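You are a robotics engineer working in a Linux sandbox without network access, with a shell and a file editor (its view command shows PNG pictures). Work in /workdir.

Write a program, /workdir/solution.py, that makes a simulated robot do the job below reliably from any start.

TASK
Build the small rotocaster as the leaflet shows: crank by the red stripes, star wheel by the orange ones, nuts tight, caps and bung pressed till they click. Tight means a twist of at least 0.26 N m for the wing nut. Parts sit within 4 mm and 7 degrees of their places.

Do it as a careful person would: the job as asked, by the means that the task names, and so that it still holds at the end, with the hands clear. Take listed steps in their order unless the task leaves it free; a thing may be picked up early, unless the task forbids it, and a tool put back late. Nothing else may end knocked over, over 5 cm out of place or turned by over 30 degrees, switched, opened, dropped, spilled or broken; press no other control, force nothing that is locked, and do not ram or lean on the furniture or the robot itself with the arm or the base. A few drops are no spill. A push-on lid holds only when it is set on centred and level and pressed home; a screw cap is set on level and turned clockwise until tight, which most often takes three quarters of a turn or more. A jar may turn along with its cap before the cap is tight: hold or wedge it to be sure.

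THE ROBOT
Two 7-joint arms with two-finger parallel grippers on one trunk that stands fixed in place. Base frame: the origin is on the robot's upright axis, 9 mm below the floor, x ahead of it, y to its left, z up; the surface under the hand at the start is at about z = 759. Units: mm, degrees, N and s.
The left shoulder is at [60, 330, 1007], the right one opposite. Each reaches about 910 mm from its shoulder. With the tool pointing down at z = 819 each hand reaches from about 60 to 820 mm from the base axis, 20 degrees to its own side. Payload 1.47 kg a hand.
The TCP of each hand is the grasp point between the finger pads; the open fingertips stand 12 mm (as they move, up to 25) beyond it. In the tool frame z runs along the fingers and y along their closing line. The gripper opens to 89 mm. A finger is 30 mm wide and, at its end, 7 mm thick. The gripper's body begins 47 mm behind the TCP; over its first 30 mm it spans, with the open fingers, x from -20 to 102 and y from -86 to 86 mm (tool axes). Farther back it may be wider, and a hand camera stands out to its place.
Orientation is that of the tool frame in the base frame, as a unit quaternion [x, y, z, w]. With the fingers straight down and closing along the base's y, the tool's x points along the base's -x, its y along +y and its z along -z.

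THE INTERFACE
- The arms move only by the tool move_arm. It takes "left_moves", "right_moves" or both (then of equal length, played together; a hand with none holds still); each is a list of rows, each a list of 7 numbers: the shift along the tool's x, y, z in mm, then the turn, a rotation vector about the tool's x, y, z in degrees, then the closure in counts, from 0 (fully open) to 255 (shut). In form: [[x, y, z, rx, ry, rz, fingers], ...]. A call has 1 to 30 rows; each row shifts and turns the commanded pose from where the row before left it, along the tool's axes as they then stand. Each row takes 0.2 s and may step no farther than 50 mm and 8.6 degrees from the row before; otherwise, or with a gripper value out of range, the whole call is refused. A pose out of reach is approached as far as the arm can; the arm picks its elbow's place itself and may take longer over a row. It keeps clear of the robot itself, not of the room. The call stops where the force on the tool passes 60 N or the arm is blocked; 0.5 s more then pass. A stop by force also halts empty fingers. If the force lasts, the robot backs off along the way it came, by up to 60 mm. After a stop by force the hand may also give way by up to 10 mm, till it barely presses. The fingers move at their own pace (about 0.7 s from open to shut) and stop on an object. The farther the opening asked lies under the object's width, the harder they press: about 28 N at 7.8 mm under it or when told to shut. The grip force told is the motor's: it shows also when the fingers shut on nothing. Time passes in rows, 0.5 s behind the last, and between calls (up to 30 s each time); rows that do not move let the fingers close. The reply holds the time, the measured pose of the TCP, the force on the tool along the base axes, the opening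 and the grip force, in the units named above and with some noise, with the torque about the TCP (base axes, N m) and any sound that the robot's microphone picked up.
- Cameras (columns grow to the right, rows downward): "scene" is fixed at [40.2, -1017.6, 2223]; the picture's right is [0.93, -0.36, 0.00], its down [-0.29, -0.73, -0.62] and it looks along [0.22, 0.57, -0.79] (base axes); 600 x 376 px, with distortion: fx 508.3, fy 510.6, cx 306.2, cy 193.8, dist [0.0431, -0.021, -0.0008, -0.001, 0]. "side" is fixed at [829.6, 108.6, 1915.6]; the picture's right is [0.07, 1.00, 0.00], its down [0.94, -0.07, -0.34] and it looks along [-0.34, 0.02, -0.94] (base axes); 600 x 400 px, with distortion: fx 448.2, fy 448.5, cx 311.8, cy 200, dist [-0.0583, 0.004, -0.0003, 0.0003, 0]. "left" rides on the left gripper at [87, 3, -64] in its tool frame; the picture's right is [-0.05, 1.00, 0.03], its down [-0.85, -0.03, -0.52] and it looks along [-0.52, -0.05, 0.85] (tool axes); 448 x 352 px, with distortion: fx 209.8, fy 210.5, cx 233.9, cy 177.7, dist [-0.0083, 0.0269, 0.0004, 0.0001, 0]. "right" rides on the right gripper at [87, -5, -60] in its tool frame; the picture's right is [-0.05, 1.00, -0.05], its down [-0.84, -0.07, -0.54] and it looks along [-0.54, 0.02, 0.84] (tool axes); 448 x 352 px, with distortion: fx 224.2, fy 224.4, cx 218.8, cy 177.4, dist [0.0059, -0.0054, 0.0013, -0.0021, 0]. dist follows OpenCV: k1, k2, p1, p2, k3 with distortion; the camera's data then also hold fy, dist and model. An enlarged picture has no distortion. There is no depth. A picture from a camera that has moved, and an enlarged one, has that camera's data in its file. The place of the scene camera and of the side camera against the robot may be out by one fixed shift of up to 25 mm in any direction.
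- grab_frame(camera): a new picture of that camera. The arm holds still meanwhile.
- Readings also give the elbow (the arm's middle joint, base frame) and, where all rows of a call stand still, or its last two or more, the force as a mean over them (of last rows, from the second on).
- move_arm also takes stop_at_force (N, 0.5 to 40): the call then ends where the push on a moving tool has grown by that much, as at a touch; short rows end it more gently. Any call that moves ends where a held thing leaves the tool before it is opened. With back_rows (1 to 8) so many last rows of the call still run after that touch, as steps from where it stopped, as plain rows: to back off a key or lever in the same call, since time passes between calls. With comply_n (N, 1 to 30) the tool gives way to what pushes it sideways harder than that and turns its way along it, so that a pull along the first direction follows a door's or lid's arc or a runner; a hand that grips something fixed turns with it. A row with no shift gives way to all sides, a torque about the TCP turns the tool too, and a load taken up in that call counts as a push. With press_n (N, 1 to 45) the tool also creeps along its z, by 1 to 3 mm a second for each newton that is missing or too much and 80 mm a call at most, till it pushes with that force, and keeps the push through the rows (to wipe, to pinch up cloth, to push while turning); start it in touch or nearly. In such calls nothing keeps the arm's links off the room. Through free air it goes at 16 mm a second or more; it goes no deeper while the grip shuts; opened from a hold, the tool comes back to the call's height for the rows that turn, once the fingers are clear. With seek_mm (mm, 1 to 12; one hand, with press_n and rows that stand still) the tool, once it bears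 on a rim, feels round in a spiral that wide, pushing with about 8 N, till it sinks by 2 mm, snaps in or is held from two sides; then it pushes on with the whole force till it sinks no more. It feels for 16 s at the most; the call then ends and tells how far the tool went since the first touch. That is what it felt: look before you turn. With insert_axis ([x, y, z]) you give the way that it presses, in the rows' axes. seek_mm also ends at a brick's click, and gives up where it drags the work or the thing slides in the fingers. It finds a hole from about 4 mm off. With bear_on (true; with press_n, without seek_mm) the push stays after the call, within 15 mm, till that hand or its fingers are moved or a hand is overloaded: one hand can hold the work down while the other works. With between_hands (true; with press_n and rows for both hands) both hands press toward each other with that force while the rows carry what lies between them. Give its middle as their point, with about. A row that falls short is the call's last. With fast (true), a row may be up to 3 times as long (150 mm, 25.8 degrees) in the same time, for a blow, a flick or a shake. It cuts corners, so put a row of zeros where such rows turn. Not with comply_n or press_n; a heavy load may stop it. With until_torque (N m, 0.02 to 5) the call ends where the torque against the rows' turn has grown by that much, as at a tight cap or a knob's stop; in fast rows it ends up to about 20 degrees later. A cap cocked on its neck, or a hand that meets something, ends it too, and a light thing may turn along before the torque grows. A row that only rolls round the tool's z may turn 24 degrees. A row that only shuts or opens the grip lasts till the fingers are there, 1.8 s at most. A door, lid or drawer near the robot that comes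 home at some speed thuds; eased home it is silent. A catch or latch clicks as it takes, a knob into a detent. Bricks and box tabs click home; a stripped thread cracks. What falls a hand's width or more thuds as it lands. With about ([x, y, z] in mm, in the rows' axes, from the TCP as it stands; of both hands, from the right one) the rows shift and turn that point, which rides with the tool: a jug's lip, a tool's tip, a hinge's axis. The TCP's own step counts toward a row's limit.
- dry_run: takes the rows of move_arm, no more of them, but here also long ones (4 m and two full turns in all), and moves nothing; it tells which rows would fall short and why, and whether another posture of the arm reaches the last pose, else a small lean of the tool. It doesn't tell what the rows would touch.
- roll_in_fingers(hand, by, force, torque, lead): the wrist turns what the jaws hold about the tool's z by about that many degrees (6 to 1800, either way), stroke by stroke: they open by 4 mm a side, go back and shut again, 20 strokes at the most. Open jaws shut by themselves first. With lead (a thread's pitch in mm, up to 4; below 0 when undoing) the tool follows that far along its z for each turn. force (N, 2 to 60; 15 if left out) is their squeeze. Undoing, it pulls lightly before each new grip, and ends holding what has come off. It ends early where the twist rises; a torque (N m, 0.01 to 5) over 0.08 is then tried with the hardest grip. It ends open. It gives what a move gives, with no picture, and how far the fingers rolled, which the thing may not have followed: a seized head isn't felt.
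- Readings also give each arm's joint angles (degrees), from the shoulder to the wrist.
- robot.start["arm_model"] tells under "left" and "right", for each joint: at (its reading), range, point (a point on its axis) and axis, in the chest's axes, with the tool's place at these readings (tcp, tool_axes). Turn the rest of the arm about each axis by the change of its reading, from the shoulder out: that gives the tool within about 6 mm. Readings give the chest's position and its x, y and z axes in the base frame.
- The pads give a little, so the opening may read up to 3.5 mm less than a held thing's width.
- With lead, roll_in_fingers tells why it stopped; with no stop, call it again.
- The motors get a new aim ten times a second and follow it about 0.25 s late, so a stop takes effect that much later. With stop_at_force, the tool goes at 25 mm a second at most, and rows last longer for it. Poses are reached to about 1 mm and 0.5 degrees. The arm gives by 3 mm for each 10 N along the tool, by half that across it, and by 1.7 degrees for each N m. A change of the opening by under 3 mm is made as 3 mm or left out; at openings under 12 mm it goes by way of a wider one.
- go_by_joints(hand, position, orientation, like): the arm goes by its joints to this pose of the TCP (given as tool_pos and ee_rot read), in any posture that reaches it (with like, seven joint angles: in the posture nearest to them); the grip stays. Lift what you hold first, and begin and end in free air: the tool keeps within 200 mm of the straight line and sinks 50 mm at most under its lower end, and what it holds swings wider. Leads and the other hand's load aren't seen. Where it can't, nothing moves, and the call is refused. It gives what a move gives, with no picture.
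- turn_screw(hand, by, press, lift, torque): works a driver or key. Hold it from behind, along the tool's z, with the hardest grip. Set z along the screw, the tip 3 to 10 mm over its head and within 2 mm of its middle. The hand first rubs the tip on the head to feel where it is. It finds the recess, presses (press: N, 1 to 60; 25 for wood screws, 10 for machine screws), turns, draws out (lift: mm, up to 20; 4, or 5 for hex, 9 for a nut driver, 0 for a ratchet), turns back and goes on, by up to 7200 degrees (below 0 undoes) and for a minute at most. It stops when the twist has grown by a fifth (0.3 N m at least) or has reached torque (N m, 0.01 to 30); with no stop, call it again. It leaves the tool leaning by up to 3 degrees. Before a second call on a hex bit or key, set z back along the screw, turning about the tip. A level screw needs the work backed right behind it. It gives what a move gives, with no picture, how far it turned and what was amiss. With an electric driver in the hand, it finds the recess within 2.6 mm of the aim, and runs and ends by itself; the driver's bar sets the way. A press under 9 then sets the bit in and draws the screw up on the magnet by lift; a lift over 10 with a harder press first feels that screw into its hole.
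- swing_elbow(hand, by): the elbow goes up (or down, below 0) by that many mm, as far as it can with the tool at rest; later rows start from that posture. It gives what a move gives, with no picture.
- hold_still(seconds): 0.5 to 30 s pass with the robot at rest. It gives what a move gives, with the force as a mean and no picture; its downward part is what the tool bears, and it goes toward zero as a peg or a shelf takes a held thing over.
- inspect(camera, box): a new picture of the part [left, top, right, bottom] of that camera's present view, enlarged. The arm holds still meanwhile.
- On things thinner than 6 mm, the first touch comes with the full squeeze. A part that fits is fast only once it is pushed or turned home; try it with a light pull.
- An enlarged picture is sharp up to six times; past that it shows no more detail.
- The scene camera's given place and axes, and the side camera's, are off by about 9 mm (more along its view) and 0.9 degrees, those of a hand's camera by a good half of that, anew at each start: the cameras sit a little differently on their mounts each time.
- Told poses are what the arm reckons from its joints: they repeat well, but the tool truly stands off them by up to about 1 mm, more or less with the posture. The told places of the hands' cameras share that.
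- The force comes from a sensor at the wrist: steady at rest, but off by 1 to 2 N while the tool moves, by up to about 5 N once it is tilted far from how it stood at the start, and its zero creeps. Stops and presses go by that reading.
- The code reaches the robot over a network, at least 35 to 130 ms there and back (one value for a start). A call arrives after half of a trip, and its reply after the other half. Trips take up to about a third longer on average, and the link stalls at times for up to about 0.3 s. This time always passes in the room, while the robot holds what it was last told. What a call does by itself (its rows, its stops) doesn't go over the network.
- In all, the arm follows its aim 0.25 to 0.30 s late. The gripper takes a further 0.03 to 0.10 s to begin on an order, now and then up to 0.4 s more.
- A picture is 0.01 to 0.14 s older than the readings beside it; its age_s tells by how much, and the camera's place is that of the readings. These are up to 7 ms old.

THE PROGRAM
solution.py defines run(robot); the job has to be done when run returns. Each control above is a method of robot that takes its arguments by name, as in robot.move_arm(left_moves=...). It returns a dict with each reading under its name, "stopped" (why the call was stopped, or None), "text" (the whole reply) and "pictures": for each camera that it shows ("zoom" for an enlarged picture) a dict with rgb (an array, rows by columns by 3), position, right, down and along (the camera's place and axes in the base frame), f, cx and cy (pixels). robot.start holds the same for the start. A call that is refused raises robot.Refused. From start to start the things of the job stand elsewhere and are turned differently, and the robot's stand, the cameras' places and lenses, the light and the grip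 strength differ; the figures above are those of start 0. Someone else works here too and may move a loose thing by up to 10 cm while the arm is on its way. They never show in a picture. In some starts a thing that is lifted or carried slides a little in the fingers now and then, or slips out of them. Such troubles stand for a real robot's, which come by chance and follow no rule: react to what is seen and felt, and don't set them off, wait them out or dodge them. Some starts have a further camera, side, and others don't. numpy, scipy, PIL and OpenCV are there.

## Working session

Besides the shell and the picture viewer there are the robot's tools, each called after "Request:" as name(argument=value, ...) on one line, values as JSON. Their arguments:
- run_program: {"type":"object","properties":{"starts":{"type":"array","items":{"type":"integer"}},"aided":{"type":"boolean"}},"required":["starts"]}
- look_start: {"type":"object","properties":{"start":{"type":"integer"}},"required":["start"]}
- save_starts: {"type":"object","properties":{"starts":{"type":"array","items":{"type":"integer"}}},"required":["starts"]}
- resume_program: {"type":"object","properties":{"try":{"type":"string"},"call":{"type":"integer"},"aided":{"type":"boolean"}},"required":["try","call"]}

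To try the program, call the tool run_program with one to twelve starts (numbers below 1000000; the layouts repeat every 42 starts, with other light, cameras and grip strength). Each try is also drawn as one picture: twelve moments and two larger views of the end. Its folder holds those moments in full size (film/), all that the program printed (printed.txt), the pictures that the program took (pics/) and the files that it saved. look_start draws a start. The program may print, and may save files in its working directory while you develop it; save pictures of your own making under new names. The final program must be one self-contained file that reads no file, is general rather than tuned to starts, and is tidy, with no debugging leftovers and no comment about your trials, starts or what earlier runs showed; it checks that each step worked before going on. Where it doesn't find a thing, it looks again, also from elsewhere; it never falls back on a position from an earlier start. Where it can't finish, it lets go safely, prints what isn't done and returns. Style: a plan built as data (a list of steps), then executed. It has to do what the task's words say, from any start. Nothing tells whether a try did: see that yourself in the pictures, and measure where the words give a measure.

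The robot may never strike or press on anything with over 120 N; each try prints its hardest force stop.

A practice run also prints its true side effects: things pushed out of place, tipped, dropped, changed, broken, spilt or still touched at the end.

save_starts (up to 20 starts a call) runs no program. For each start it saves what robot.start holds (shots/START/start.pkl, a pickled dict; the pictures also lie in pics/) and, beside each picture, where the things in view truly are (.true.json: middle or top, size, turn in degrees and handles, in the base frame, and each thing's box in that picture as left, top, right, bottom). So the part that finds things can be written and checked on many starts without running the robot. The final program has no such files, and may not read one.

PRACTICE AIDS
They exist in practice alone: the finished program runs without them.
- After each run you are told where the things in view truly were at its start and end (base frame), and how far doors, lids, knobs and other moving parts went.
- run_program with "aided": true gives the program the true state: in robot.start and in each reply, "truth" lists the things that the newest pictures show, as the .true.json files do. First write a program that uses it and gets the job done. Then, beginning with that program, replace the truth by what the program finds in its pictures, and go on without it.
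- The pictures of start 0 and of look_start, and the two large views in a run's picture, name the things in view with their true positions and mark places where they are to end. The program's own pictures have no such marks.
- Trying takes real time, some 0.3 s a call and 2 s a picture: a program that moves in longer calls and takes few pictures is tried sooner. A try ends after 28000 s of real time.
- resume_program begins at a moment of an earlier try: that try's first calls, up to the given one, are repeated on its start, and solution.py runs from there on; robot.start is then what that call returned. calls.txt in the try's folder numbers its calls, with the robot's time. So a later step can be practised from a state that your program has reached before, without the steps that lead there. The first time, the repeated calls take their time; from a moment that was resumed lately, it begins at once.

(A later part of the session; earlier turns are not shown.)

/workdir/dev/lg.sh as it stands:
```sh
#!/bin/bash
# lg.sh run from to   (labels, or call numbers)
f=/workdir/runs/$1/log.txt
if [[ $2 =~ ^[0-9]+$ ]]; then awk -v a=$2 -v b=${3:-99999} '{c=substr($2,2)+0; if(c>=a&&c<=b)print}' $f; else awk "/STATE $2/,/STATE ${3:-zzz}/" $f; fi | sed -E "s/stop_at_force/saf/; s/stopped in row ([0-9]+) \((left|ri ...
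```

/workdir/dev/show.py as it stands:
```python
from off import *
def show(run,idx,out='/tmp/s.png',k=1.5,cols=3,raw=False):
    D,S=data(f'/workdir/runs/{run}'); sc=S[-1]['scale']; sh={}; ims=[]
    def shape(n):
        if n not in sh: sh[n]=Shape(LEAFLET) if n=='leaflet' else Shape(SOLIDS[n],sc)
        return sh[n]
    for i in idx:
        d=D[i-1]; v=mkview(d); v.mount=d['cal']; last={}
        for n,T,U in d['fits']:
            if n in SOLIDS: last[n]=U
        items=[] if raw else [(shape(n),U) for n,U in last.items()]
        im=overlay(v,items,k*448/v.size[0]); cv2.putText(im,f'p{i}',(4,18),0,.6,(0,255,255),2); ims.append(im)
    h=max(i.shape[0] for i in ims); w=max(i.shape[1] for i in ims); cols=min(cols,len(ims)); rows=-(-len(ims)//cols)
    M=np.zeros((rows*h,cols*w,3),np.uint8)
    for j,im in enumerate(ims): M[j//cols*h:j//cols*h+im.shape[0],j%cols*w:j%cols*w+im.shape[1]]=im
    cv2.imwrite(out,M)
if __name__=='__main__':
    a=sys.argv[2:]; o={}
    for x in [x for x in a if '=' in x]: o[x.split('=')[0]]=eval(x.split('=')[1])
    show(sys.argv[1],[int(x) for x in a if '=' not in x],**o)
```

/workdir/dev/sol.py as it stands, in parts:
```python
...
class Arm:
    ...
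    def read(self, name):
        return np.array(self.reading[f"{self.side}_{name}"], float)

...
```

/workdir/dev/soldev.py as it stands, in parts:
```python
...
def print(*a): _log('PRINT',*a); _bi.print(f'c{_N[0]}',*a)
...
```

```bash
cd /workdir/dev && python3 show.py 032_start54 44 45 49 58 61 81 k=1 cols=3 "out='/tmp/s.png'"; python3 show.py 032_start53 61 62 63 k=1 cols=3 "out='/tmp/s2.png'";  python3 show.py 032_start47 81 84 85 k=1 cols=3 "out='/tmp/s3.png'"; python3 -c "
import cv2,numpy as np
cv2.imwrite('/tmp/s.png',np.vstack([cv2.imread(f'/tmp/{n}.png') for n in('s','s2','s3')]))"; cat ../src/cc_spotting.py
```

```text
# ---------------------------------------------------------------------------
# Spotting things by their colours
# ---------------------------------------------------------------------------

# As logarithms of ratios to the blue table: redness, blueness, their spread, least and most brightness.
COLOURS = {
    "table": (0, 0, 0.045, -0.45, 0.2), "blue": (-0.27, 0.3, 0.13, -1.3, 0.4),
    "green": (-0.38, -0.54, 0.18, -1.2, 0.6), "red": (0.9, -0.2, 0.18, -1, 0.5),
    "orange": (0.62, -0.8, 0.17, -0.7, 0.7), "brown": (0.55, -0.53, 0.14, -1, 0.2),
    "ochre": (0.27, -0.8, 0.17, -0.8, 0.8), "yellow": (0.22, -1.1, 0.2, -0.8, 0.8),
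    "wood": (0.24, -0.58, 0.15, -0.5, 0.8), "pale": (0.18, -0.32, 0.11, -0.3, 1.1),
    "white": (0.13, -0.2, 0.08, -0.1, 1.2), "paper": (0.17, -0.27, 0.14, -0.3, 1.2),
    "slate": (0.12, -0.19, 0.07, -0.6, 0.1), "black": (0.1, -0.14, 0.08, -2, -0.35),
    "steel": (0.1, -0.13, 0.09, 0.25, 1.5)}
RIVALS = {"table": [], "orange": ["wood"], "brown": ["wood"]}


def tints(rgb):
    """Each pixel's redness, blueness and brightness against the table's."""
    logs = np.log(cv2.GaussianBlur(rgb, (0, 0), 0.7) + 8)
    tint = np.dstack([logs[..., 0] - logs[..., 1], logs[..., 2] - logs[..., 1], logs.mean(-1)])
    blueness = tint[..., 1] - tint[..., 0]
    table = (blueness > 0.1) & (blueness < 0.55) & (tint[..., 2] > 3.9)
    usual = tint - [-0.12, 0.15, np.median(tint[..., 2]) - 0.4]
    for _ in range(2):
        if table.mean() < 0.02:
            return usual
        tint -= np.median(tint[table], axis=0)
        table = (np.abs(tint) < [0.06, 0.06, 0.5]).all(-1)
    coarse = cv2.resize(np.dstack([tint * table[..., None], table]), None, None, 0.125, 0.125, cv2.INTER_AREA)
    local = cv2.resize(cv2.GaussianBlur(coarse, (0, 0), 5), table.shape[::-1])
    return tint - local[..., :3] / (local[..., 3:] + 0.02)


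class Palette(dict):
    """For each colour, how much every pixel of a view looks like it rather than like the table."""

    def __init__(self, view):
        self.tint, self.blank = tints(view.rgb), view.rgb.max(-1) == 0
        self.contrast = (np.array(np.gradient(np.sqrt(view.light), axis=(0, 1))) ** 2).sum((0, 3))
        table = cv2.erode(np.uint8(cv2.blur(self["table"], (7, 7)) > 0.6), np.ones((13, 13)))
        if table.any():
            paint(table, np.argwhere(table)[:, ::-1], 1)
        self.over_table = table > 0

    def likeness(self, colour):
        red, blue, spread, dark, bright = COLOURS[colour]
        redness, blueness, brightness = self.tint.transpose(2, 0, 1)
        beyond = (brightness - np.clip(brightness, dark, bright)) / 0.12
        if colour == "steel":  # it may mirror something dark, but glints all the same
            glint = cv2.blur(np.hypot(*np.gradient(brightness)), (3, 3))
            beyond *= np.clip((0.09 - glint) / 0.05, 0, 1)
        return np.exp(-(((redness - red) ** 2 + (blueness - blue) ** 2) / spread ** 2 + beyond ** 2) / 2)

    def __missing__(self, colour):
        own = self.likeness(colour)
        rivals = sum(self.likeness(other) for other in RIVALS.get(colour, ["table"]))
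        self[colour] = (1.12 * own / (own + rivals + 0.12)).astype(np.float32)
        return self[colour]


def hull(pixels):
    return cv2.convexHull(np.rint(pixels * 8).astype(np.int32))


def paint(canvas, pixels, value):
    cv2.fillConvexPoly(canvas, hull(pixels), value, shift=3)


def covered(view, screens):
    """The pixels that show any of the screens."""
    canvas = np.zeros(view.size[::-1], np.uint8)
    for shape, T in screens:
        key = (shape, T.tobytes(), view.pose.tobytes())
        if key not in view.outlines:
            pixels = np.clip(view.project(carry(T, shape.vertices)), -5000, 5000)
            ahead = (carry(T, shape.vertices) - view.eye) @ view.pose[:3, 2] > 0
            view.outlines[key] = [hull(pixels[span]) for span in shape.spans if ahead[span].any()]
        for outline in view.outlines[key]:
            cv2.fillConvexPoly(canvas, outline, 1, shift=3)
    return cv2.dilate(canvas, np.ones((5, 5))) > 0


def blind(view, screens):
    """The pixels in which nothing new can be seen."""
    return covered(view, [*view.screens, *screens]) | view.palette.blank


def concealed(view, shape, T, screens):
    """The pixels that are blind, or in which screens stand before the shape at T."""
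    index, pixels, _, _ = visible_edges(view, shape, T, most=150)
    points, hidden = carry(T, shape.points[index]), blind(view, [])
    free = unhidden(points + 2 * unit(view.eye - points), view.eye, screens)
    if not free.all():
        rows, columns = np.nonzero(covered(view, screens) & covered(view, [(shape, T)]))
        hidden[rows, columns] |= ~free[cKDTree(pixels).query(np.c_[columns, rows])[1]]
    return hidden


class Matcher:
    """Compares drawings of a shape with the colours of a view whose pixels are `grain` mm wide."""
    BORDER, UNSEEN = 100, 0.3

    def __init__(self, view, shape, hidden, grain):
        zoom = np.clip(3 * grain / np.sqrt(shape.radius), 0.1, 1)
        self.view, self.shape, self.zoom = view, shape, zoom
        self.colours = sorted({solid.colour for solid in shape.solids})
        maps = [view.palette[colour] for colour in self.colours]
        maps = [np.where(hidden, np.float32(self.UNSEEN), m) for m in maps + [np.max(maps, axis=0)]]
        self.maps = [np.pad(cv2.resize(m, None, None, zoom, zoom, cv2.INTER_AREA), self.BORDER,
                            constant_values=self.UNSEEN) for m in maps]

    def best(self, T, reach):
        """How well the shape can be made to match by moving it up to `reach` pixels, and its pose then."""
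        points = carry(T, self.shape.vertices)
        pixels = (np.clip(self.view.project(points), -5000, 5000) + 0.5) * self.zoom - 0.5 + self.BORDER
        reach = int(reach * self.zoom)
        low = np.maximum(pixels.min(0) - 3, reach).astype(int)
        high = np.minimum(pixels.max(0) + 5, np.array(self.maps[0].shape[::-1]) - reach).astype(int)
        if (high - low < 3).any():
            return 0.0, T
        labels = np.zeros((high - low)[::-1] * 3, np.uint8)
        corners = (pixels - low) * 3 + 1
        for i in np.argsort(np.maximum.reduceat(points[:, 2], [span.start for span in self.shape.spans])):
            paint(labels, corners[self.shape.spans[i]], self.colours.index(self.shape.solids[i].colour) + 1)
        labels = labels[1::3, 1::3]
        areas = [labels == i + 1 for i in range(len(self.colours))]
        weights = np.sqrt([area.sum() + 1e-6 for area in areas])
        areas.append((cv2.dilate(labels, np.ones((5, 5))) > 0) & (labels == 0))
        window = tuple(slice(a - reach, b + reach) for a, b in zip(low[::-1], high[::-1]))
        scores = sum(cv2.matchTemplate(m[window], np.float32(area * weight / max(area.sum(), 1)), cv2.TM_CCORR)
                     for m, area, weight in zip(self.maps, areas, [*weights / weights.sum(), -0.6]))
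        _, score, _, at = cv2.minMaxLoc(scores)
        middle = carry(T, self.shape.middle)
        moved = self.view.on_level(self.view.project(middle) + (np.array(at) - reach) / self.zoom, middle[2])
        return score, shifted(T, moved - middle)


def blobs(view, colour, hidden):
    """Yields the centre, half the extent and the area, in pixels, of each patch of a colour."""
    mask = (view.palette[colour] > 0.5) & view.palette.over_table & ~hidden
    joined = cv2.morphologyEx(mask.astype(np.uint8), cv2.MORPH_CLOSE, np.ones((3, 3)))
    _, _, stats, centres = cv2.connectedComponentsWithStats(joined)
    for i in np.argsort(-stats[1:, 4])[:6] + 1:
        yield centres[i], stats[i, 2:4].max() / 2, stats[i, 4]


def attitudes(up, symmetry, step):
    """The distinct ways, `step` degrees apart, in which a thing can lie with this axis up."""
    level = turn(X * 180) if up[2] < -0.99 else turn(unit(np.cross(up, Z)) * angle(up, Z))
    folds = sum(angle(R @ up, up) < 1 for R in symmetry)
    return [turn(Z * yaw) @ level for yaw in np.arange(0, 360 / folds if folds < 12 else 1, step)]


def explained(view, shape, T, hidden, *rivals):
    """The share of the contrast within the shape's outline, here or at rival poses, that its edges account for."""
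    pixels = visible_edges(view, shape, T)[1]
    rows, columns = np.nonzero(covered(view, [(shape, U) for U in (T, *rivals)]) & ~hidden)
    if not len(rows) or not len(pixels):
        return 0.0
    near = 1.5 + shape.spacing / 2 / view.grain(carry(T, shape.middle))
    distances = cKDTree(pixels).query(np.c_[columns, rows], distance_upper_bound=near)[0]
    contrast = view.palette.contrast[rows, columns]
    return contrast @ (distances < near) / (contrast.sum() + 1e-6)


def exposure(view, shape, T, screens):
    """From 0 to 1, how plainly the view would show the shape at T."""
    points = carry(T, shape.skin[::len(shape.skin) // 60 + 1])
    pixels = view.project(points)
    shown = view.shows(pixels) & (sample(view.rgb, pixels).max(-1) > 0)
    return (shown & unhidden(points, view.eye, [*view.screens, *screens])).mean() ** 3 if shown.mean() > 0.2 else 0.0


def merit(shape, T, views, screens):
    """From 0 to 1, how well the views bear out that the shape stands at T."""
    total, weights = 0.0, 0.1
    for view in views:
        weight = exposure(view, shape, T, screens)
        if weight > 0.01:
            hidden = concealed(view, shape, T, screens)
            colours = Matcher(view, shape, hidden, view.grain(carry(T, shape.middle))).best(T, 0)[0]
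            edges = support(shape, T, [view], screens) * explained(view, shape, T, hidden)
            total, weights = total + weight * np.sqrt(max(colours, 0) * edges), weights + weight
    return total / weights


def spot(view, shape, kind, ups, levels, screens):
    """Yields (score, pose) for what may be this shape, lying at one of the levels with one of the axes up."""
    hidden = blind(view, screens)
    marks = np.vstack([solid.vertices for solid in shape.solids if solid.colour == kind.colour])
    mark, least_area = (marks.min(0) + marks.max(0)) / 2, np.prod(np.sort(np.ptp(marks, axis=0))[1:]) / 12
    for centre, extent, area in blobs(view, kind.colour, hidden):
        grain = view.grain(view.on_level(centre, levels[0]))
        if area * grain ** 2 < least_area:
            continue
        matcher, trials = Matcher(view, shape, hidden, grain), []
        for floor, up in itertools.product(levels, ups):
            for R in attitudes(up, kind.symmetry, np.clip(800 / shape.radius, 6, 15)):
                height = floor - ((shape.vertices - mark) @ R[2]).min()
                T = pose(view.on_level(centre, height) - R @ mark, R)
                trials.append(matcher.best(T, min(extent, 60) + 0.3 * shape.radius / grain))
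        least = max(0.2, max(score for score, _ in trials) - 0.15)
        yield from (trial for trial in trials if trial[0] > least)


def distinct(trials, shape, kind, most):
    """The poses of the best (score, pose) trials, leaving out near repeats and crowds at one place."""
    kept = []
    for _, T in sorted(trials, key=lambda trial: -trial[0]):
        near = [U for U in kept if np.linalg.norm(carry(T, shape.middle) - carry(U, shape.middle)) < shape.radius / 2]
        alike = any(np.trace(U[:3, :3].T @ T[:3, :3] @ R) > 2.8 for U in near for R in kind.symmetry)
        if len(kept) < most and len(near) < 4 and not alike:
            kept.append(T)
    return kept
```

View /tmp/s.png

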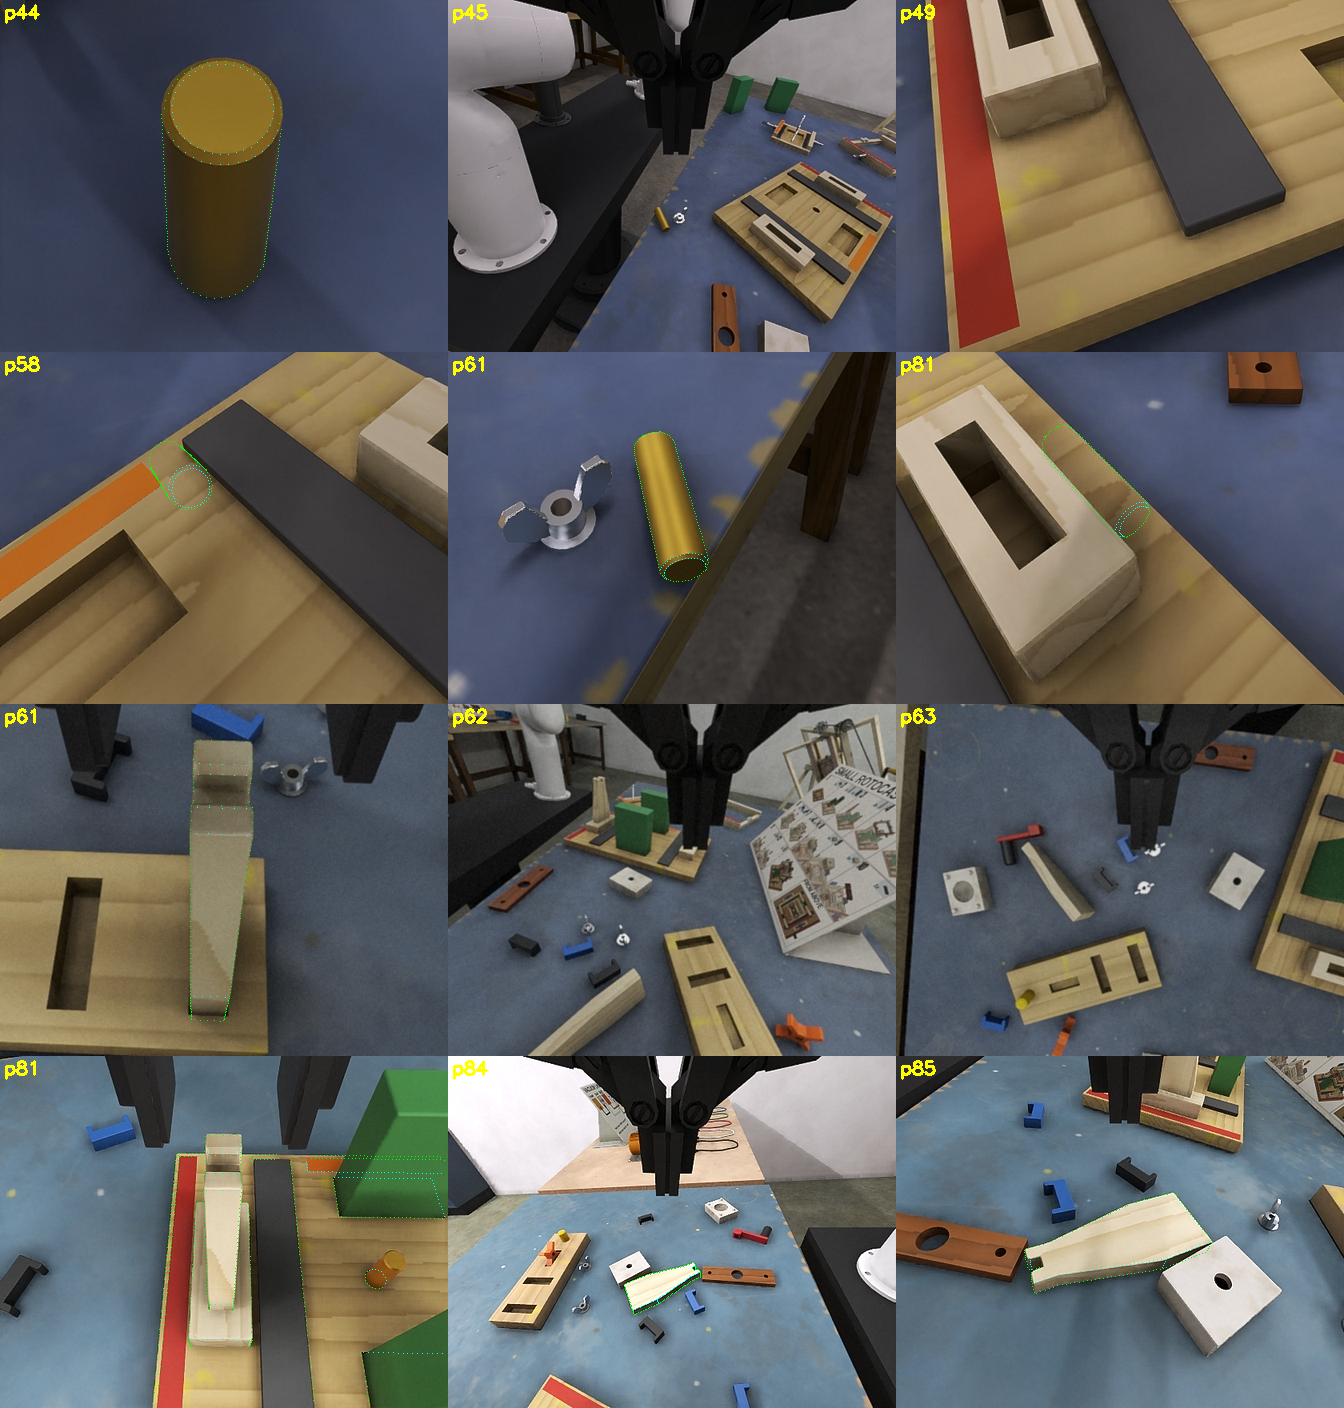

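```bash
cd /workdir && grep -n "def support" -A28 src/c_vision.py; grep -n "def visible_edges" -A32 src/c_vision.py; awk '/^(16[6-9]|17[0-4]) /{p=1} /^175 /{p=0} p' runs/032_start53/texts.txt | grep -i "^1[67]\|left_joint\|left_tool\|short\|stopp\|reach\|clear" | cut -c1-260
```

```text
193:def support(shape, T, views, screens=()):
194-    """The share of the shape's visible edges that the pictures do show; all directions count alike."""
195-    borne, total = 0.0, 3.0
196-    for view in views:
197-        _, pixels, normals, outline = visible_edges(view, shape, T, screens, 400)
198-        tolerance = np.hypot(0.9, 0.4 / view.grain(carry(T, shape.middle)))
199-        offsets, contrast = find_edges(view, pixels, normals, 2 * tolerance)
200-        crowding = ((normals @ normals.T) ** 4).mean(1) if len(pixels) else 1
201-        weights = np.where(outline, 0.5, 0.25) / np.maximum(crowding, 0.12)
202-        borne += weights @ (np.clip((contrast - 1) / 3, 0, 1) / (1 + (offsets / tolerance) ** 4))
203-        total += weights.sum()
204-    return borne / total
82:def visible_edges(view, shape, T, screens=(), most=10000):
83-    """Edge points that the view should show: indices, pixels, outward normals, is on the outline."""
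84-    eye = carry(inverse(T), view.eye)
85-    facing = np.einsum("nkj,nj->nk", shape.sides, unit(eye - shape.points))
86-    outline = (facing.max(1) > 0) & (facing.min(1) <= 0)
87-    points = carry(T, shape.points)
88-    pixels = view.project(points)
89-    crease = ~shape.smooth & (facing.min(1) > 0.12)
90-    index = np.flatnonzero((outline | crease) & view.shows(pixels, 3))
91-    index = index[::len(index) // most + 1]
92-    lifted = carry(T, shape.points[index] + (BEVEL + 0.05) * shape.sides[index].sum(1))
93-    index = index[unhidden(lifted, view.eye, [(shape, T), *view.screens, *screens])]
94-    pixels = pixels[index]
95-    along = unit(view.project(carry(T, shape.points[index] + 0.1 * shape.tangents[index])) - pixels)
96-    normals = along[:, ::-1] * [1, -1]
97-    front = shape.sides[index, facing[index].argmax(1)]
98-    inward = np.cross(front, shape.tangents[index])
99-    inward *= -np.sign((inward * shape.sides[index].sum(1)).sum(1))[:, None]
100-    inside = view.project(carry(T, shape.points[index] + 0.1 * inward)) - pixels
101-    normals *= np.where((normals * inside).sum(1) > 0, -1, 1)[:, None]
102-    return index, pixels, normals, outline[index]
103-
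104-
105-def edge_profiles(view, pixels, normals, steps):
106-    """How strong an edge lies at each inner step along the normals: in light, and in grey levels."""
107-    along = normals[:, None, None, ::-1] * [1, -1] * np.array([-2.5, -1, 1, 2.5])[:, None, None]
108-    strips = sample(view.light, pixels[:, None, None] + along + normals[:, None, None] * steps[:, None])
109-    one, other = (strips[:, 0] + strips[:, 1]) / 2, (strips[:, 2] + strips[:, 3]) / 2
110-    agreement = np.einsum("nsc,nsc->ns", one[:, 2:] - one[:, :-2], other[:, 2:] - other[:, :-2])
111-    contrast = np.sqrt(np.maximum(agreement, 0))
112-    return contrast, contrast / (2 * np.sqrt((one + other)[:, 1:-1] @ np.full(3, 1 / 6)))
113-
114-
166 move_arm {} 
left_tool_pos: [654.9, 209.0, 776.8]
left_joint angles: [69.2, 77.4, -72.5, 124.5, -32.7, -48.6, 93.8]
167 move_arm {} 
left_tool_pos: [655.1, 209.5, 806.7]
left_joint angles: [69.9, 73.0, -75.4, 125.3, -38.3, -47.7, 94.6]
168 move_arm {} 
left_tool_pos: [654.9, 209.6, 866.4]
left_joint angles: [71.8, 63.6, -81.0, 125.3, -50.1, -44.3, 97.1]
169 move_arm {} 
left_tool_pos: [691.7, 183.6, 898.2]
left_joint angles: [71.2, 56.9, -79.2, 107.1, -83.8, -24.3, 109.5]
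170 move_arm {} 
left_tool_pos: [707.1, 134.7, 904.6]
left_joint angles: [65.0, 81.4, -94.6, 69.9, -115.3, -46.6, 147.6]
171 move_arm {} 
left_tool_pos: [697.1, 97.9, 906.7]
left_joint angles: [46.9, 85.2, -103.9, 25.9, -121.2, -68.6, 162.1]
left hand out of reach, approached as far as the arm can: row 4 (row 4: the arm is stretched; short by 11.0 mm and 4.0 degrees)
172 move_arm {} 
left_tool_pos: [696.1, 96.8, 907.3]
left_joint angles: [47.5, 85.6, -105.2, 26.9, -120.2, -68.6, 161.4]
left hand out of reach, approached as far as the arm can: row 1 (row 1: the arm is stretched; short by 19.0 mm and 7.0 degrees)
173 move_arm {} 
left_tool_pos: [688.4, 92.3, 910.2]
left_joint angles: [47.1, 85.8, -110.0, 25.9, -114.8, -71.6, 158.3]
left hand out of reach, approached as far as the arm can: row 1 (row 1: the arm is stretched; short by 18.0 mm and 6.0 degrees)
174 move_arm {} 
left_tool_pos: [679.0, 87.6, 913.5]
left_joint angles: [49.5, 90.2, -125.3, 34.6, -97.6, -76.3, 149.5]
left hand out of reach, approached as far as the arm can: row 1 (row 1: the arm is stretched; short by 16.0 mm and 5.0 degrees)
```

```bash
cd /workdir && dev/lg.sh 032_start43 657 770 | grep -v "go_b . *$\|(state)\|host\|{p\|CHECK\|SHORT" | cut -c1-170; dev/lg.sh 032_start45 325 700 | grep -v "go_b . *$\|(state)\|host\|{p\|CHECK\|SHORT\|saf\|hand \|sight" | cut -c1-170 | head -50
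```

```text
[c657 p123] DROP black cap [384. -136. 889.]
[c658 p123] l {} {heard: thud} [374. -136.7 914.2] F [-.9 -.6 1.] M [.1 -.08 .04] g 47.9
[c659 p123] PRINT plain-side uprights cap: the black cap was dropped
[c670 p126] cand black cap False (0.49, [333, -116, 757]) (0.48, [338, -105, 765]) (0.45, [329, -131, 765]) (0.3, [346, -103, 765])
[c670 p126] take black cap right 1.08 [0, 0] w 15.25 [333. -116. 768.]
[c673 p127] sight black cap [1.6 2.5 .] [. -. 2.9] sup .79
[c677 p127] set_down [355. -135. 763.]
[c680 p128] hand black cap [.2 -.3 -.4] [. 1. -.] sup .94
[c683 p128] r {saf: 2.5} TOUCH [355.7 -134.8 791.7] F [.4 .2 .3] M [-.01 . -.01] g 15.1
[c686 p128] take black cap left 3.75 [0, 0] w 41.46 [356. -135. 768.]
[c692 p129] sight black cap [3.4 -.4 .] [. -. -.4] sup .52
[c701 p131] examine black cap .07 [350.8 -128. 772.8] [.33 -.85 .42]
[c701 p131] PRINT plain-side uprights cap: the black cap isnt where it was
[c709 p134] cand black cap False (0.43, [357, -150, 765]) (0.37, [359, -144, 765]) (0.29, [355, -121, 765]) (0.25, [360, -142, 757])
[c709 p134] take black cap right 3.7 [0, 0] w 41.46 [357. -139. 765.]
[c713 p135] sight black cap [.7 -.4 -.] [. -. 4.2] sup .4
[c719 p137] examine black cap .13 [341.1 -125.5 784.5] [.87 .48 .04]
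[c719 p137] PRINT plain-side uprights cap: the black cap isnt where it was
[c727 p140] cand black cap False (0.44, [356, -149, 765]) (0.3, [354, -120, 765]) (0.27, [354, -131, 757]) (0.21, [357, -148, 765])
[c727 p140] take black cap right 8.36 [22, 22] w 41.46 [356. -138. 765.]
[c731 p141] sight black cap [.1 -.1 .] [.5 -. -1.3] sup .51
[c737 p143] examine black cap .55 [355.2 -134.7 768.3] [-. . -1.]
[c737 p143] take black cap right 21.72 [38, 52] w 15.25 [355. -135. 768.]
[c741 p144] sight black cap [.6 . -.5] [-. . -.] sup .75
[c748 p144] set_down [515. -421. 784.]
[c751 p145] hand black cap [.7 -.1 -.6] [.2 .2 -.1] sup .94
[c754 p145] r {saf: 2.5} TOUCH [515.2 -428.5 784.5] F [.8 .4 .3] M [.01 .02 .11] g 15.1
[c757 p145] take black cap right 15.64 [38, 52] w 15.25 [515. -409. 778.]
[c761 p146] sight black cap [-.6 -.8 .5] [-1.1 -. -1.5] sup .95
[c765 p146] set_down [515. -410. 763.]
[c766 p146] REFUSED go_by_joints it found no way there; nothing moved
[c766 p146] REFUSED go_by_joints it found no way there; nothing moved
[c766 p146] REFUSED go_by_joints it found no way there; nothing moved
[c769 p147] hand black cap [-.9 -.3 -.6] [. .1 -.] sup .91
[c332 p72] set_down [350. -145. 750.]
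[c333 p72] l {} stopped in row 4 (left hand): the held thing left the tool; the commanded pose is now the measured one [343.6 -193.8 938.4] F [. -.2 -.1] M [.05 . -.01] g
[c333 p72] PRINT red-side uprights cap: the black cap has slipped out of the fingers
[c342 p74] cand black cap False (0.7, [444, -273, 750]) (0.49, [426, -269, 750]) (0.35, [436, -273, 750]) (0.35, [437, -272, 744])
[c342 p74] take black cap right 2.22 [0, 0] w 35.88 [435. -271. 750.]
[c352 p75] set_down [343. -138. 756.]
[c362 p76] take black cap right 33.05 [60, 30] w 35.88 [350. -145. 750.]
[c373 p77] set_down [350. -145. 750.]
[c383 p78] take black cap right 1.59 [0, 0] w 35.88 [351. -146. 753.]
[c396 p79] DROP black cap [359. -141. 847.]
[c397 p79] r {} {heard: thud} [358.3 -135.6 877.5] F [-.1 .3 .7] M [-.03 -.01 .01] g 42.3
[c398 p79] r {} {heard: thud, thud} [358.1 -135.5 876.6] F [-.1 .1 .8] M [-.02 -.02 .02] g 48.4
[c398 p79] PRINT red-side uprights cap: the black cap was dropped
[c407 p82] cand black cap False
[c407 p82] cand black cap True (0.33, [384, 54, 763]) (0.26, [512, -60, 781]) (0.25, [358, -24, 770]) (0.25, [533, -60, 781])
[c413 p85] examine black cap .14 [387. 52.3 790.6] [.48 .12 .87]
[c420 p88] examine black cap .13 [532.3 -48.9 798.6] [.03 -.2 -.98]
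[c441 p98] cand black cap False (0.21, [386, 158, 744]) (0.2, [360, 146, 750]) (0.18, [360, 154, 750]) (0.13, [385, 167, 750])
[c441 p98] cand black cap True (0.3, [348, -21, 770]) (0.29, [524, -64, 781]) (0.28, [521, -63, 781]) (0.24, [371, -41, 781])
[c447 p101] examine black cap .35 [368.3 -28.1 776.5] [-.09 .34 .94]
[c453 p104] examine black cap .3 [363. -41.1 786.7] [-.92 -.16 .37]
[c474 p114] cand black cap False (0.19, [370, 171, 750]) (0.18, [365, 146, 750]) (0.17, [372, 165, 744]) (0.16, [381, 156, 744])
[c474 p114] cand black cap True (0.27, [349, -14, 770]) (0.26, [523, -65, 781]) (0.26, [531, -46, 781]) (0.26, [523, -65, 781])
[c480 p117] examine black cap .28 [549.4 -25.3 798.] [-.84 .06 -.53]
[c486 p120] examine black cap .12 [363.4 -25.4 778.1] [.73 .34 .59]
[c486 p120] take black cap right 2.22 [0, 0] w 35.88 [397. -306. 750.]
[c497 p121] set_down [357. -152. 756.]
[c506 p122] take black cap right 42.48 [60, 30] w 35.88 [350. -146. 750.]
[c517 p123] set_down [350. -145. 750.]
[c526 p124] take black cap right 3.59 [0, 0] w 35.88 [350. -144. 753.]
[c529 p125] PRINT red-side uprights cap: the black cap isnt where it was
[c538 p128] cand black cap False (0.61, [330, -123, 750]) (0.44, [349, -141, 750]) (0.31, [343, -135, 744]) (0.25, [342, -142, 750])
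[c538 p128] cand black cap True (0.19, [388, 50, 763]) (0.14, [377, -15, 781]) (0.11, [374, -15, 770]) (0.09, [355, -23, 763])
[c544 p131] examine black cap .32 [384.8 43.9 775.1] [.09 -.09 .99]
[c550 p134] examine black cap .16 [372.8 -35.3 803.3] [.47 .36 -.81]
[c571 p144] cand black cap False
[c571 p144] cand black cap True (0.17, [377, 18, 781]) (0.15, [348, -13, 770]) (0.13, [373, -15, 770]) (0.12, [370, -44, 781])
[c577 p147] examine black cap .18 [361.3 22.2 777.6] [-.05 -.29 .96]
[c583 p150] examine black cap .19 [366.1 -4.3 788.2] [.01 -.45 -.89]
[c605 p160] cand black cap False
[c605 p160] cand black cap True (0.25, [543, 113, 781]) (0.25, [561, 116, 781]) (0.18, [348, -21, 770]) (0.14, [374, -16, 770])
[c611 p163] examine black cap .18 [539.6 116.1 809.7] [.87 -.42 -.25]
[c618 p166] examine black cap .16 [366.1 -31.7 781.6] [.86 .46 -.24]
[c618 p166] take black cap right 34.02 [60, 30] w 35.88 [337. -129. 750.]
[c631 p170] examine black cap .8 [342. -134.6 750.4] [. -1. -.01]
[c631 p170] take black cap right 42.23 [61, 30] w 35.88 [342. -135. 750.]
[c641 p171] set_down [355. -205. 750.]
[c642 p171] REFUSED go_by_joints it found no way there; nothing moved
[c642 p171] REFUSED go_by_joints it found no way there; nothing moved
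[c642 p171] REFUSED go_by_joints it found no way there; nothing moved
```

```bash
cd /workdir && cat dev/jo.py; grep -c REFUSED runs/028*/log.txt runs/03[12]*/log.txt | sed 's/runs.//;s/.log.txt//' | paste -sd' '; cat > dev/t.py <<'E'
import glob,re,numpy as np
for r in sorted(glob.glob('/workdir/runs/028*')+glob.glob('/workdir/runs/03[12]*')):
    t=open(r+'/texts.txt').read(); o=[]
    for s in('left','right'):
        J=np.array([eval(x) for x in re.findall(s+r'_joint angles: (\[.*\])',t)])[12:]; E=np.array([eval(x) for x in re.findall(s+r'_elbow: (\[.*\])',t)])[12:]
        o.append(f'{s[0]} j6min {J[:,5].min():.0f} j3 {np.abs(J[:,2]).max():.0f} j2 {J[:,1].max():.0f} elbow {E[:,2].min():.0f}')
    print(r[-11:],*o)
E
python3 dev/t.py; dev/lg.sh 032_start45 506 530 | grep -v "(state)" | cut -c1-170; cd dev; python3 show.py 032_start45 122 123 124 k=1 cols=3
```

```text
import sys,re,numpy as np
from scipy.spatial.transform import Rotation as Ro
sys.path.insert(0,'/workdir/dev')
from sol import yaw_of,pose,unit,angle,Z
yaw_and_lean=lambda T:(yaw_of(T),unit(np.cross(-Z,T[:3,2]))*angle(-Z,T[:3,2]))
np.set_printoptions(suppress=True,linewidth=200)
def calls(run):
    t=open(f'/workdir/runs/{run}/texts.txt').read()
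    for m in re.split(r'\n(?=\d+ (?:move_arm|go_by|grab|inspect))','\n'+t)[1:]:
        yield int(m.split()[0]),m
def val(m,n):
    x=re.search(n+r': (\[[^\]]*\])',m); return np.array(eval(x.group(1))) if x else None
if __name__=='__main__':
  run,side,a,b=sys.argv[1:5]
  for c,m in calls(run):
    if int(a)<=c<=int(b) and m.split()[1] in('move_arm','go_by_joints'):
        y,l=yaw_and_lean(pose(R=Ro.from_quat(val(m,side+'_ee_rot')).as_matrix())); like=val(m,"'like'")
        print(c,m.split()[1][:4],val(m,side+'_tool_pos').round().astype(int),round(y),l[:2].round().astype(int),'J',val(m,side+'_joint angles').round().astype(int),'' if like is None else like.round().astype(int))
028_start1:0 028_start12:7 028_start14:0 028_start16:0 028_start17:0 028_start18:0 028_start3:0 028_start5:0 031_start14:0 031_start17:0 031_start42:6 031_start44:0 031_start46:0 031_start48:0 031_start49:0 031_start50:0 031_start51:0 031_start52:1 032_start43:9 032_start45:6 032_start47:0 032_start53:46 032_start54:0 032_start55:0
/028_start1 l j6min -27 j3 16 j2 39 elbow 1200 r j6min -23 j3 22 j2 57 elbow 1124
028_start12 l j6min -20 j3 8 j2 58 elbow 1116 r j6min -62 j3 29 j2 73 elbow 1045
028_start14 l j6min -19 j3 14 j2 54 elbow 1139 r j6min -30 j3 41 j2 49 elbow 1159
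028_start16 l j6min -54 j3 121 j2 60 elbow 1108 r j6min -21 j3 37 j2 51 elbow 1150
028_start17 l j6min -14 j3 12 j2 59 elbow 1112 r j6min -22 j3 17 j2 56 elbow 1129
028_start18 l j6min -22 j3 20 j2 44 elbow 1183 r j6min -25 j3 24 j2 56 elbow 1129
/028_start3 l j6min -26 j3 10 j2 64 elbow 1086 r j6min -28 j3 28 j2 59 elbow 1112
/028_start5 l j6min -27 j3 26 j2 57 elbow 1124 r j6min -18 j3 27 j2 61 elbow 1103
031_start14 l j6min -17 j3 10 j2 53 elbow 1139 r j6min -29 j3 27 j2 49 elbow 1160
031_start17 l j6min -15 j3 9 j2 59 elbow 1111 r j6min -22 j3 23 j2 57 elbow 1123
031_start42 l j6min -23 j3 17 j2 58 elbow 1116 r j6min -15 j3 22 j2 56 elbow 1130
031_start44 l j6min -31 j3 15 j2 53 elbow 1142 r j6min -29 j3 32 j2 58 elbow 1115
031_start46 l j6min -25 j3 24 j2 59 elbow 1114 r j6min -14 j3 38 j2 61 elbow 1106
031_start48 l j6min -21 j3 32 j2 63 elbow 1092 r j6min -28 j3 26 j2 61 elbow 1104
031_start49 l j6min -19 j3 30 j2 57 elbow 1122 r j6min -10 j3 10 j2 58 elbow 1119
031_start50 l j6min -19 j3 18 j2 48 elbow 1162 r j6min -23 j3 23 j2 52 elbow 1145
031_start51 l j6min 28 j3 19 j2 63 elbow 1096 r j6min -21 j3 28 j2 52 elbow 1147
031_start52 l j6min -31 j3 24 j2 50 elbow 1156 r j6min -22 j3 41 j2 65 elbow 1086
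032_start43 l j6min -25 j3 21 j2 37 elbow 1211 r j6min -24 j3 19 j2 55 elbow 1133
032_start45 l j6min -25 j3 16 j2 55 elbow 1132 r j6min -32 j3 24 j2 45 elbow 1179
032_start47 l j6min -40 j3 64 j2 57 elbow 1124 r j6min -19 j3 17 j2 42 elbow 1190
032_start53 l j6min -80 j3 132 j2 90 elbow 1036 r j6min -23 j3 18 j2 56 elbow 1126
032_start54 l j6min -20 j3 12 j2 54 elbow 1139 r j6min -24 j3 15 j2 41 elbow 1194
032_start55 l j6min -32 j3 109 j2 46 elbow 1171 r j6min -22 j3 13 j2 61 elbow 1105
[c506 p122] take black cap right 42.48 [60, 30] w 35.88 [350. -146. 750.]
[c509 p122] go_b r
[c510 p123] sight black cap [.6 -1. 1.] [.4 -. -.2] sup .78
[c517 p123] set_down [350. -145. 750.]
[c519 p123] go_b r
[c520 p124] hand black cap [.2 .9 .5] [-.1 7. -.1] sup .88
[c523 p124] r {saf: 2.5} TOUCH [367.2 -160.4 772.6] F [.3 -.1 2.1] M [-.13 -.08 .02] g 36.5
[c526 p124] take black cap right 3.59 [0, 0] w 35.88 [350. -144. 753.]
[c528 p124] go_b r
[c529 p125] sight black cap [-.1 -.1 .] [-. . .2] sup .37
[c529 p125] PRINT red-side uprights cap: the black cap isnt where it was
```

View /tmp/s.png

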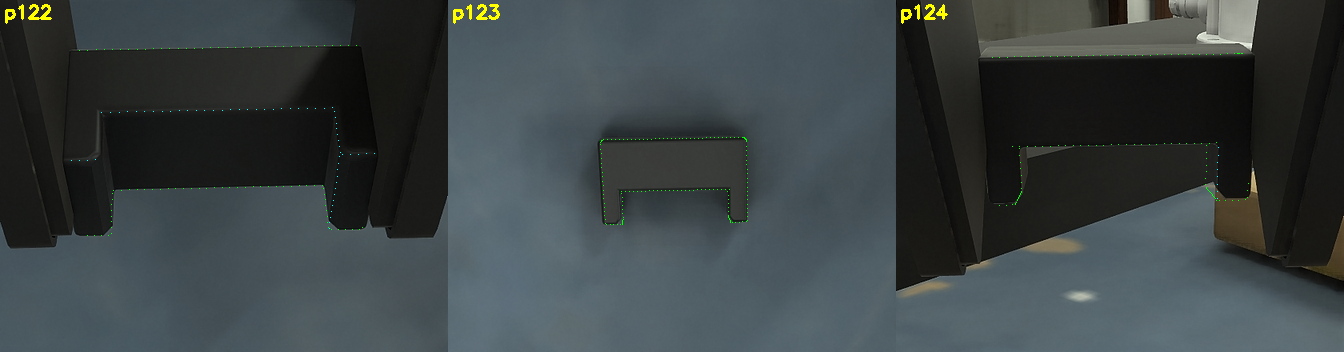

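```bash
cd /workdir/dev && python3 jo.py 032_start53 left 157 198 | cut -c1-150; grep -n "REFUSED" ../runs/028_start12/log.txt ../runs/031_start42/log.txt | cut -c1-70 | uniq -f2 | head -4;  python3 show.py 032_start54 62 k=1 cols=3
```

```text
157 move [674 242 929] 79 [-19  -5] J [ 0 27  3 90 21 59 71] 
158 go_b [684 246 866] 13 [  9 -50] J [ 65  55 -75 118 -62 -29 110] [ 65  55 -75 118 -61 -29 109]
159 move [655 208 866] 0 [  0 -52] J [ 72  64 -81 125 -50 -44  97] 
161 move [656 209 819] 0 [  0 -52] J [ 70  71 -77 125 -40 -47  95] 
162 move [657 209 820] 0 [  0 -52] J [ 70  71 -77 125 -41 -47  95] 
163 move [657 209 820] 0 [  0 -52] J [ 70  71 -77 125 -41 -47  95] 
164 move [656 209 820] 0 [  0 -52] J [ 70  71 -77 125 -40 -47  95] 
165 move [655 209 777] 0 [  0 -52] J [ 69  78 -72 124 -33 -49  94] 
166 move [655 209 777] 0 [  0 -52] J [ 69  77 -72 124 -33 -49  94] 
167 move [655 210 807] 0 [  0 -52] J [ 70  73 -75 125 -38 -48  95] 
168 move [655 210 866] 0 [  0 -52] J [ 72  64 -81 125 -50 -44  97] 
169 move [692 184 898] -16 [  9 -52] J [ 71  57 -79 107 -84 -24 110] 
170 move [707 135 905] -33 [ 20 -49] J [  65   81  -95   70 -115  -47  148] 
171 move [697  98 907] -44 [ 26 -45] J [  47   85 -104   26 -121  -69  162] 
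172 move [696  97 907] -44 [ 27 -45] J [  48   86 -105   27 -120  -69  161] 
173 move [688  92 910] -46 [ 26 -44] J [  47   86 -110   26 -115  -72  158] 
174 move [679  88 914] -49 [ 26 -42] J [  50   90 -125   35  -98  -76  150] 
175 move [678  90 934] -49 [ 26 -42] J [  46   87 -130   27  -94  -79  152] 
176 move [678  90 934] -49 [ 26 -42] J [  46   87 -130   27  -94  -79  152] 
177 move [676  91 948] -49 [ 26 -43] J [  43   84 -132   21  -93  -80  154] 
178 move [ 796  114 1026] -37 [ -7 -55] J [ 35  71 -96  33 -88 -54 141] 
179 move [ 802  119 1046] -35 [ -8 -57] J [ 30  69 -96  26 -88 -54 146] 
180 move [ 848  208 1154] -16 [ -7 -73] J [ 23  61 -83  31 -88 -41 147] 
181 move [ 869  341 1221] 15 [  9 -84] J [ 15  58 -82  30 -90 -31 167] 
182 move [ 862  401 1222] 31 [ 21 -83] J [ 18  58 -86  40 -90 -29 174] 
183 move [ 858  412 1217] 34 [ 23 -81] J [ 20  58 -86  44 -90 -28 174] 
184 move [ 856  414 1214] 35 [ 23 -81] J [ 20  58 -86  45 -90 -28 174] 
185 move [ 848  414 1204] 39 [ 24 -78] J [ 23  55 -83  50 -94 -28 175] 
186 move [ 840  411 1196] 40 [ 23 -77] J [ 26  58 -92  54 -86 -33 175] 
187 move [ 840  410 1200] 40 [ 23 -77] J [ 25  58 -92  52 -87 -34 176] 
188 move [ 839  409 1202] 40 [ 23 -77] J [ 25  57 -88  52 -91 -32 177] 
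189 go_b [ 844  538 1240] 75 [ 42 -78] J [  7  40 -45  60 -82  -2 155] [  6  39 -43  60 -84  -1 155]
190 go_b [644 398 955] 103 [-15  -9] J [-16  19   5  98  18  59  82] [-15  19   3  97  18  59  82]
191 go_b [585 255 904] 90 [-37   0] J [-13  18   9 110  40  62  63] [-12  18   7 109  40  63  62]
193 move [585 255 884] 90 [-38   0] J [-13  20   9 110  41  61  61] 
194 move [585 254 869] 90 [-38   0] J [-13  22   9 111  41  59  60] 
195 move [585 254 857] 90 [-38   0] J [-13  23   9 111  42  58  59] 
196 move [585 254 857] 90 [-38   0] J [-13  23   9 111  42  58  59] 
197 move [585 254 878] 90 [-38   0] J [-13  21   9 110  41  60  60] 
198 move [585 254 928] 90 [-38   0] J [-13  16   8 108  39  66  65] 
../runs/028_start12/log.txt:251:[694s c418 p84]  REFUSED go_by_joints 
../runs/031_start42/log.txt:221:[652s c365 p79]  REFUSED go_by_joints 
```

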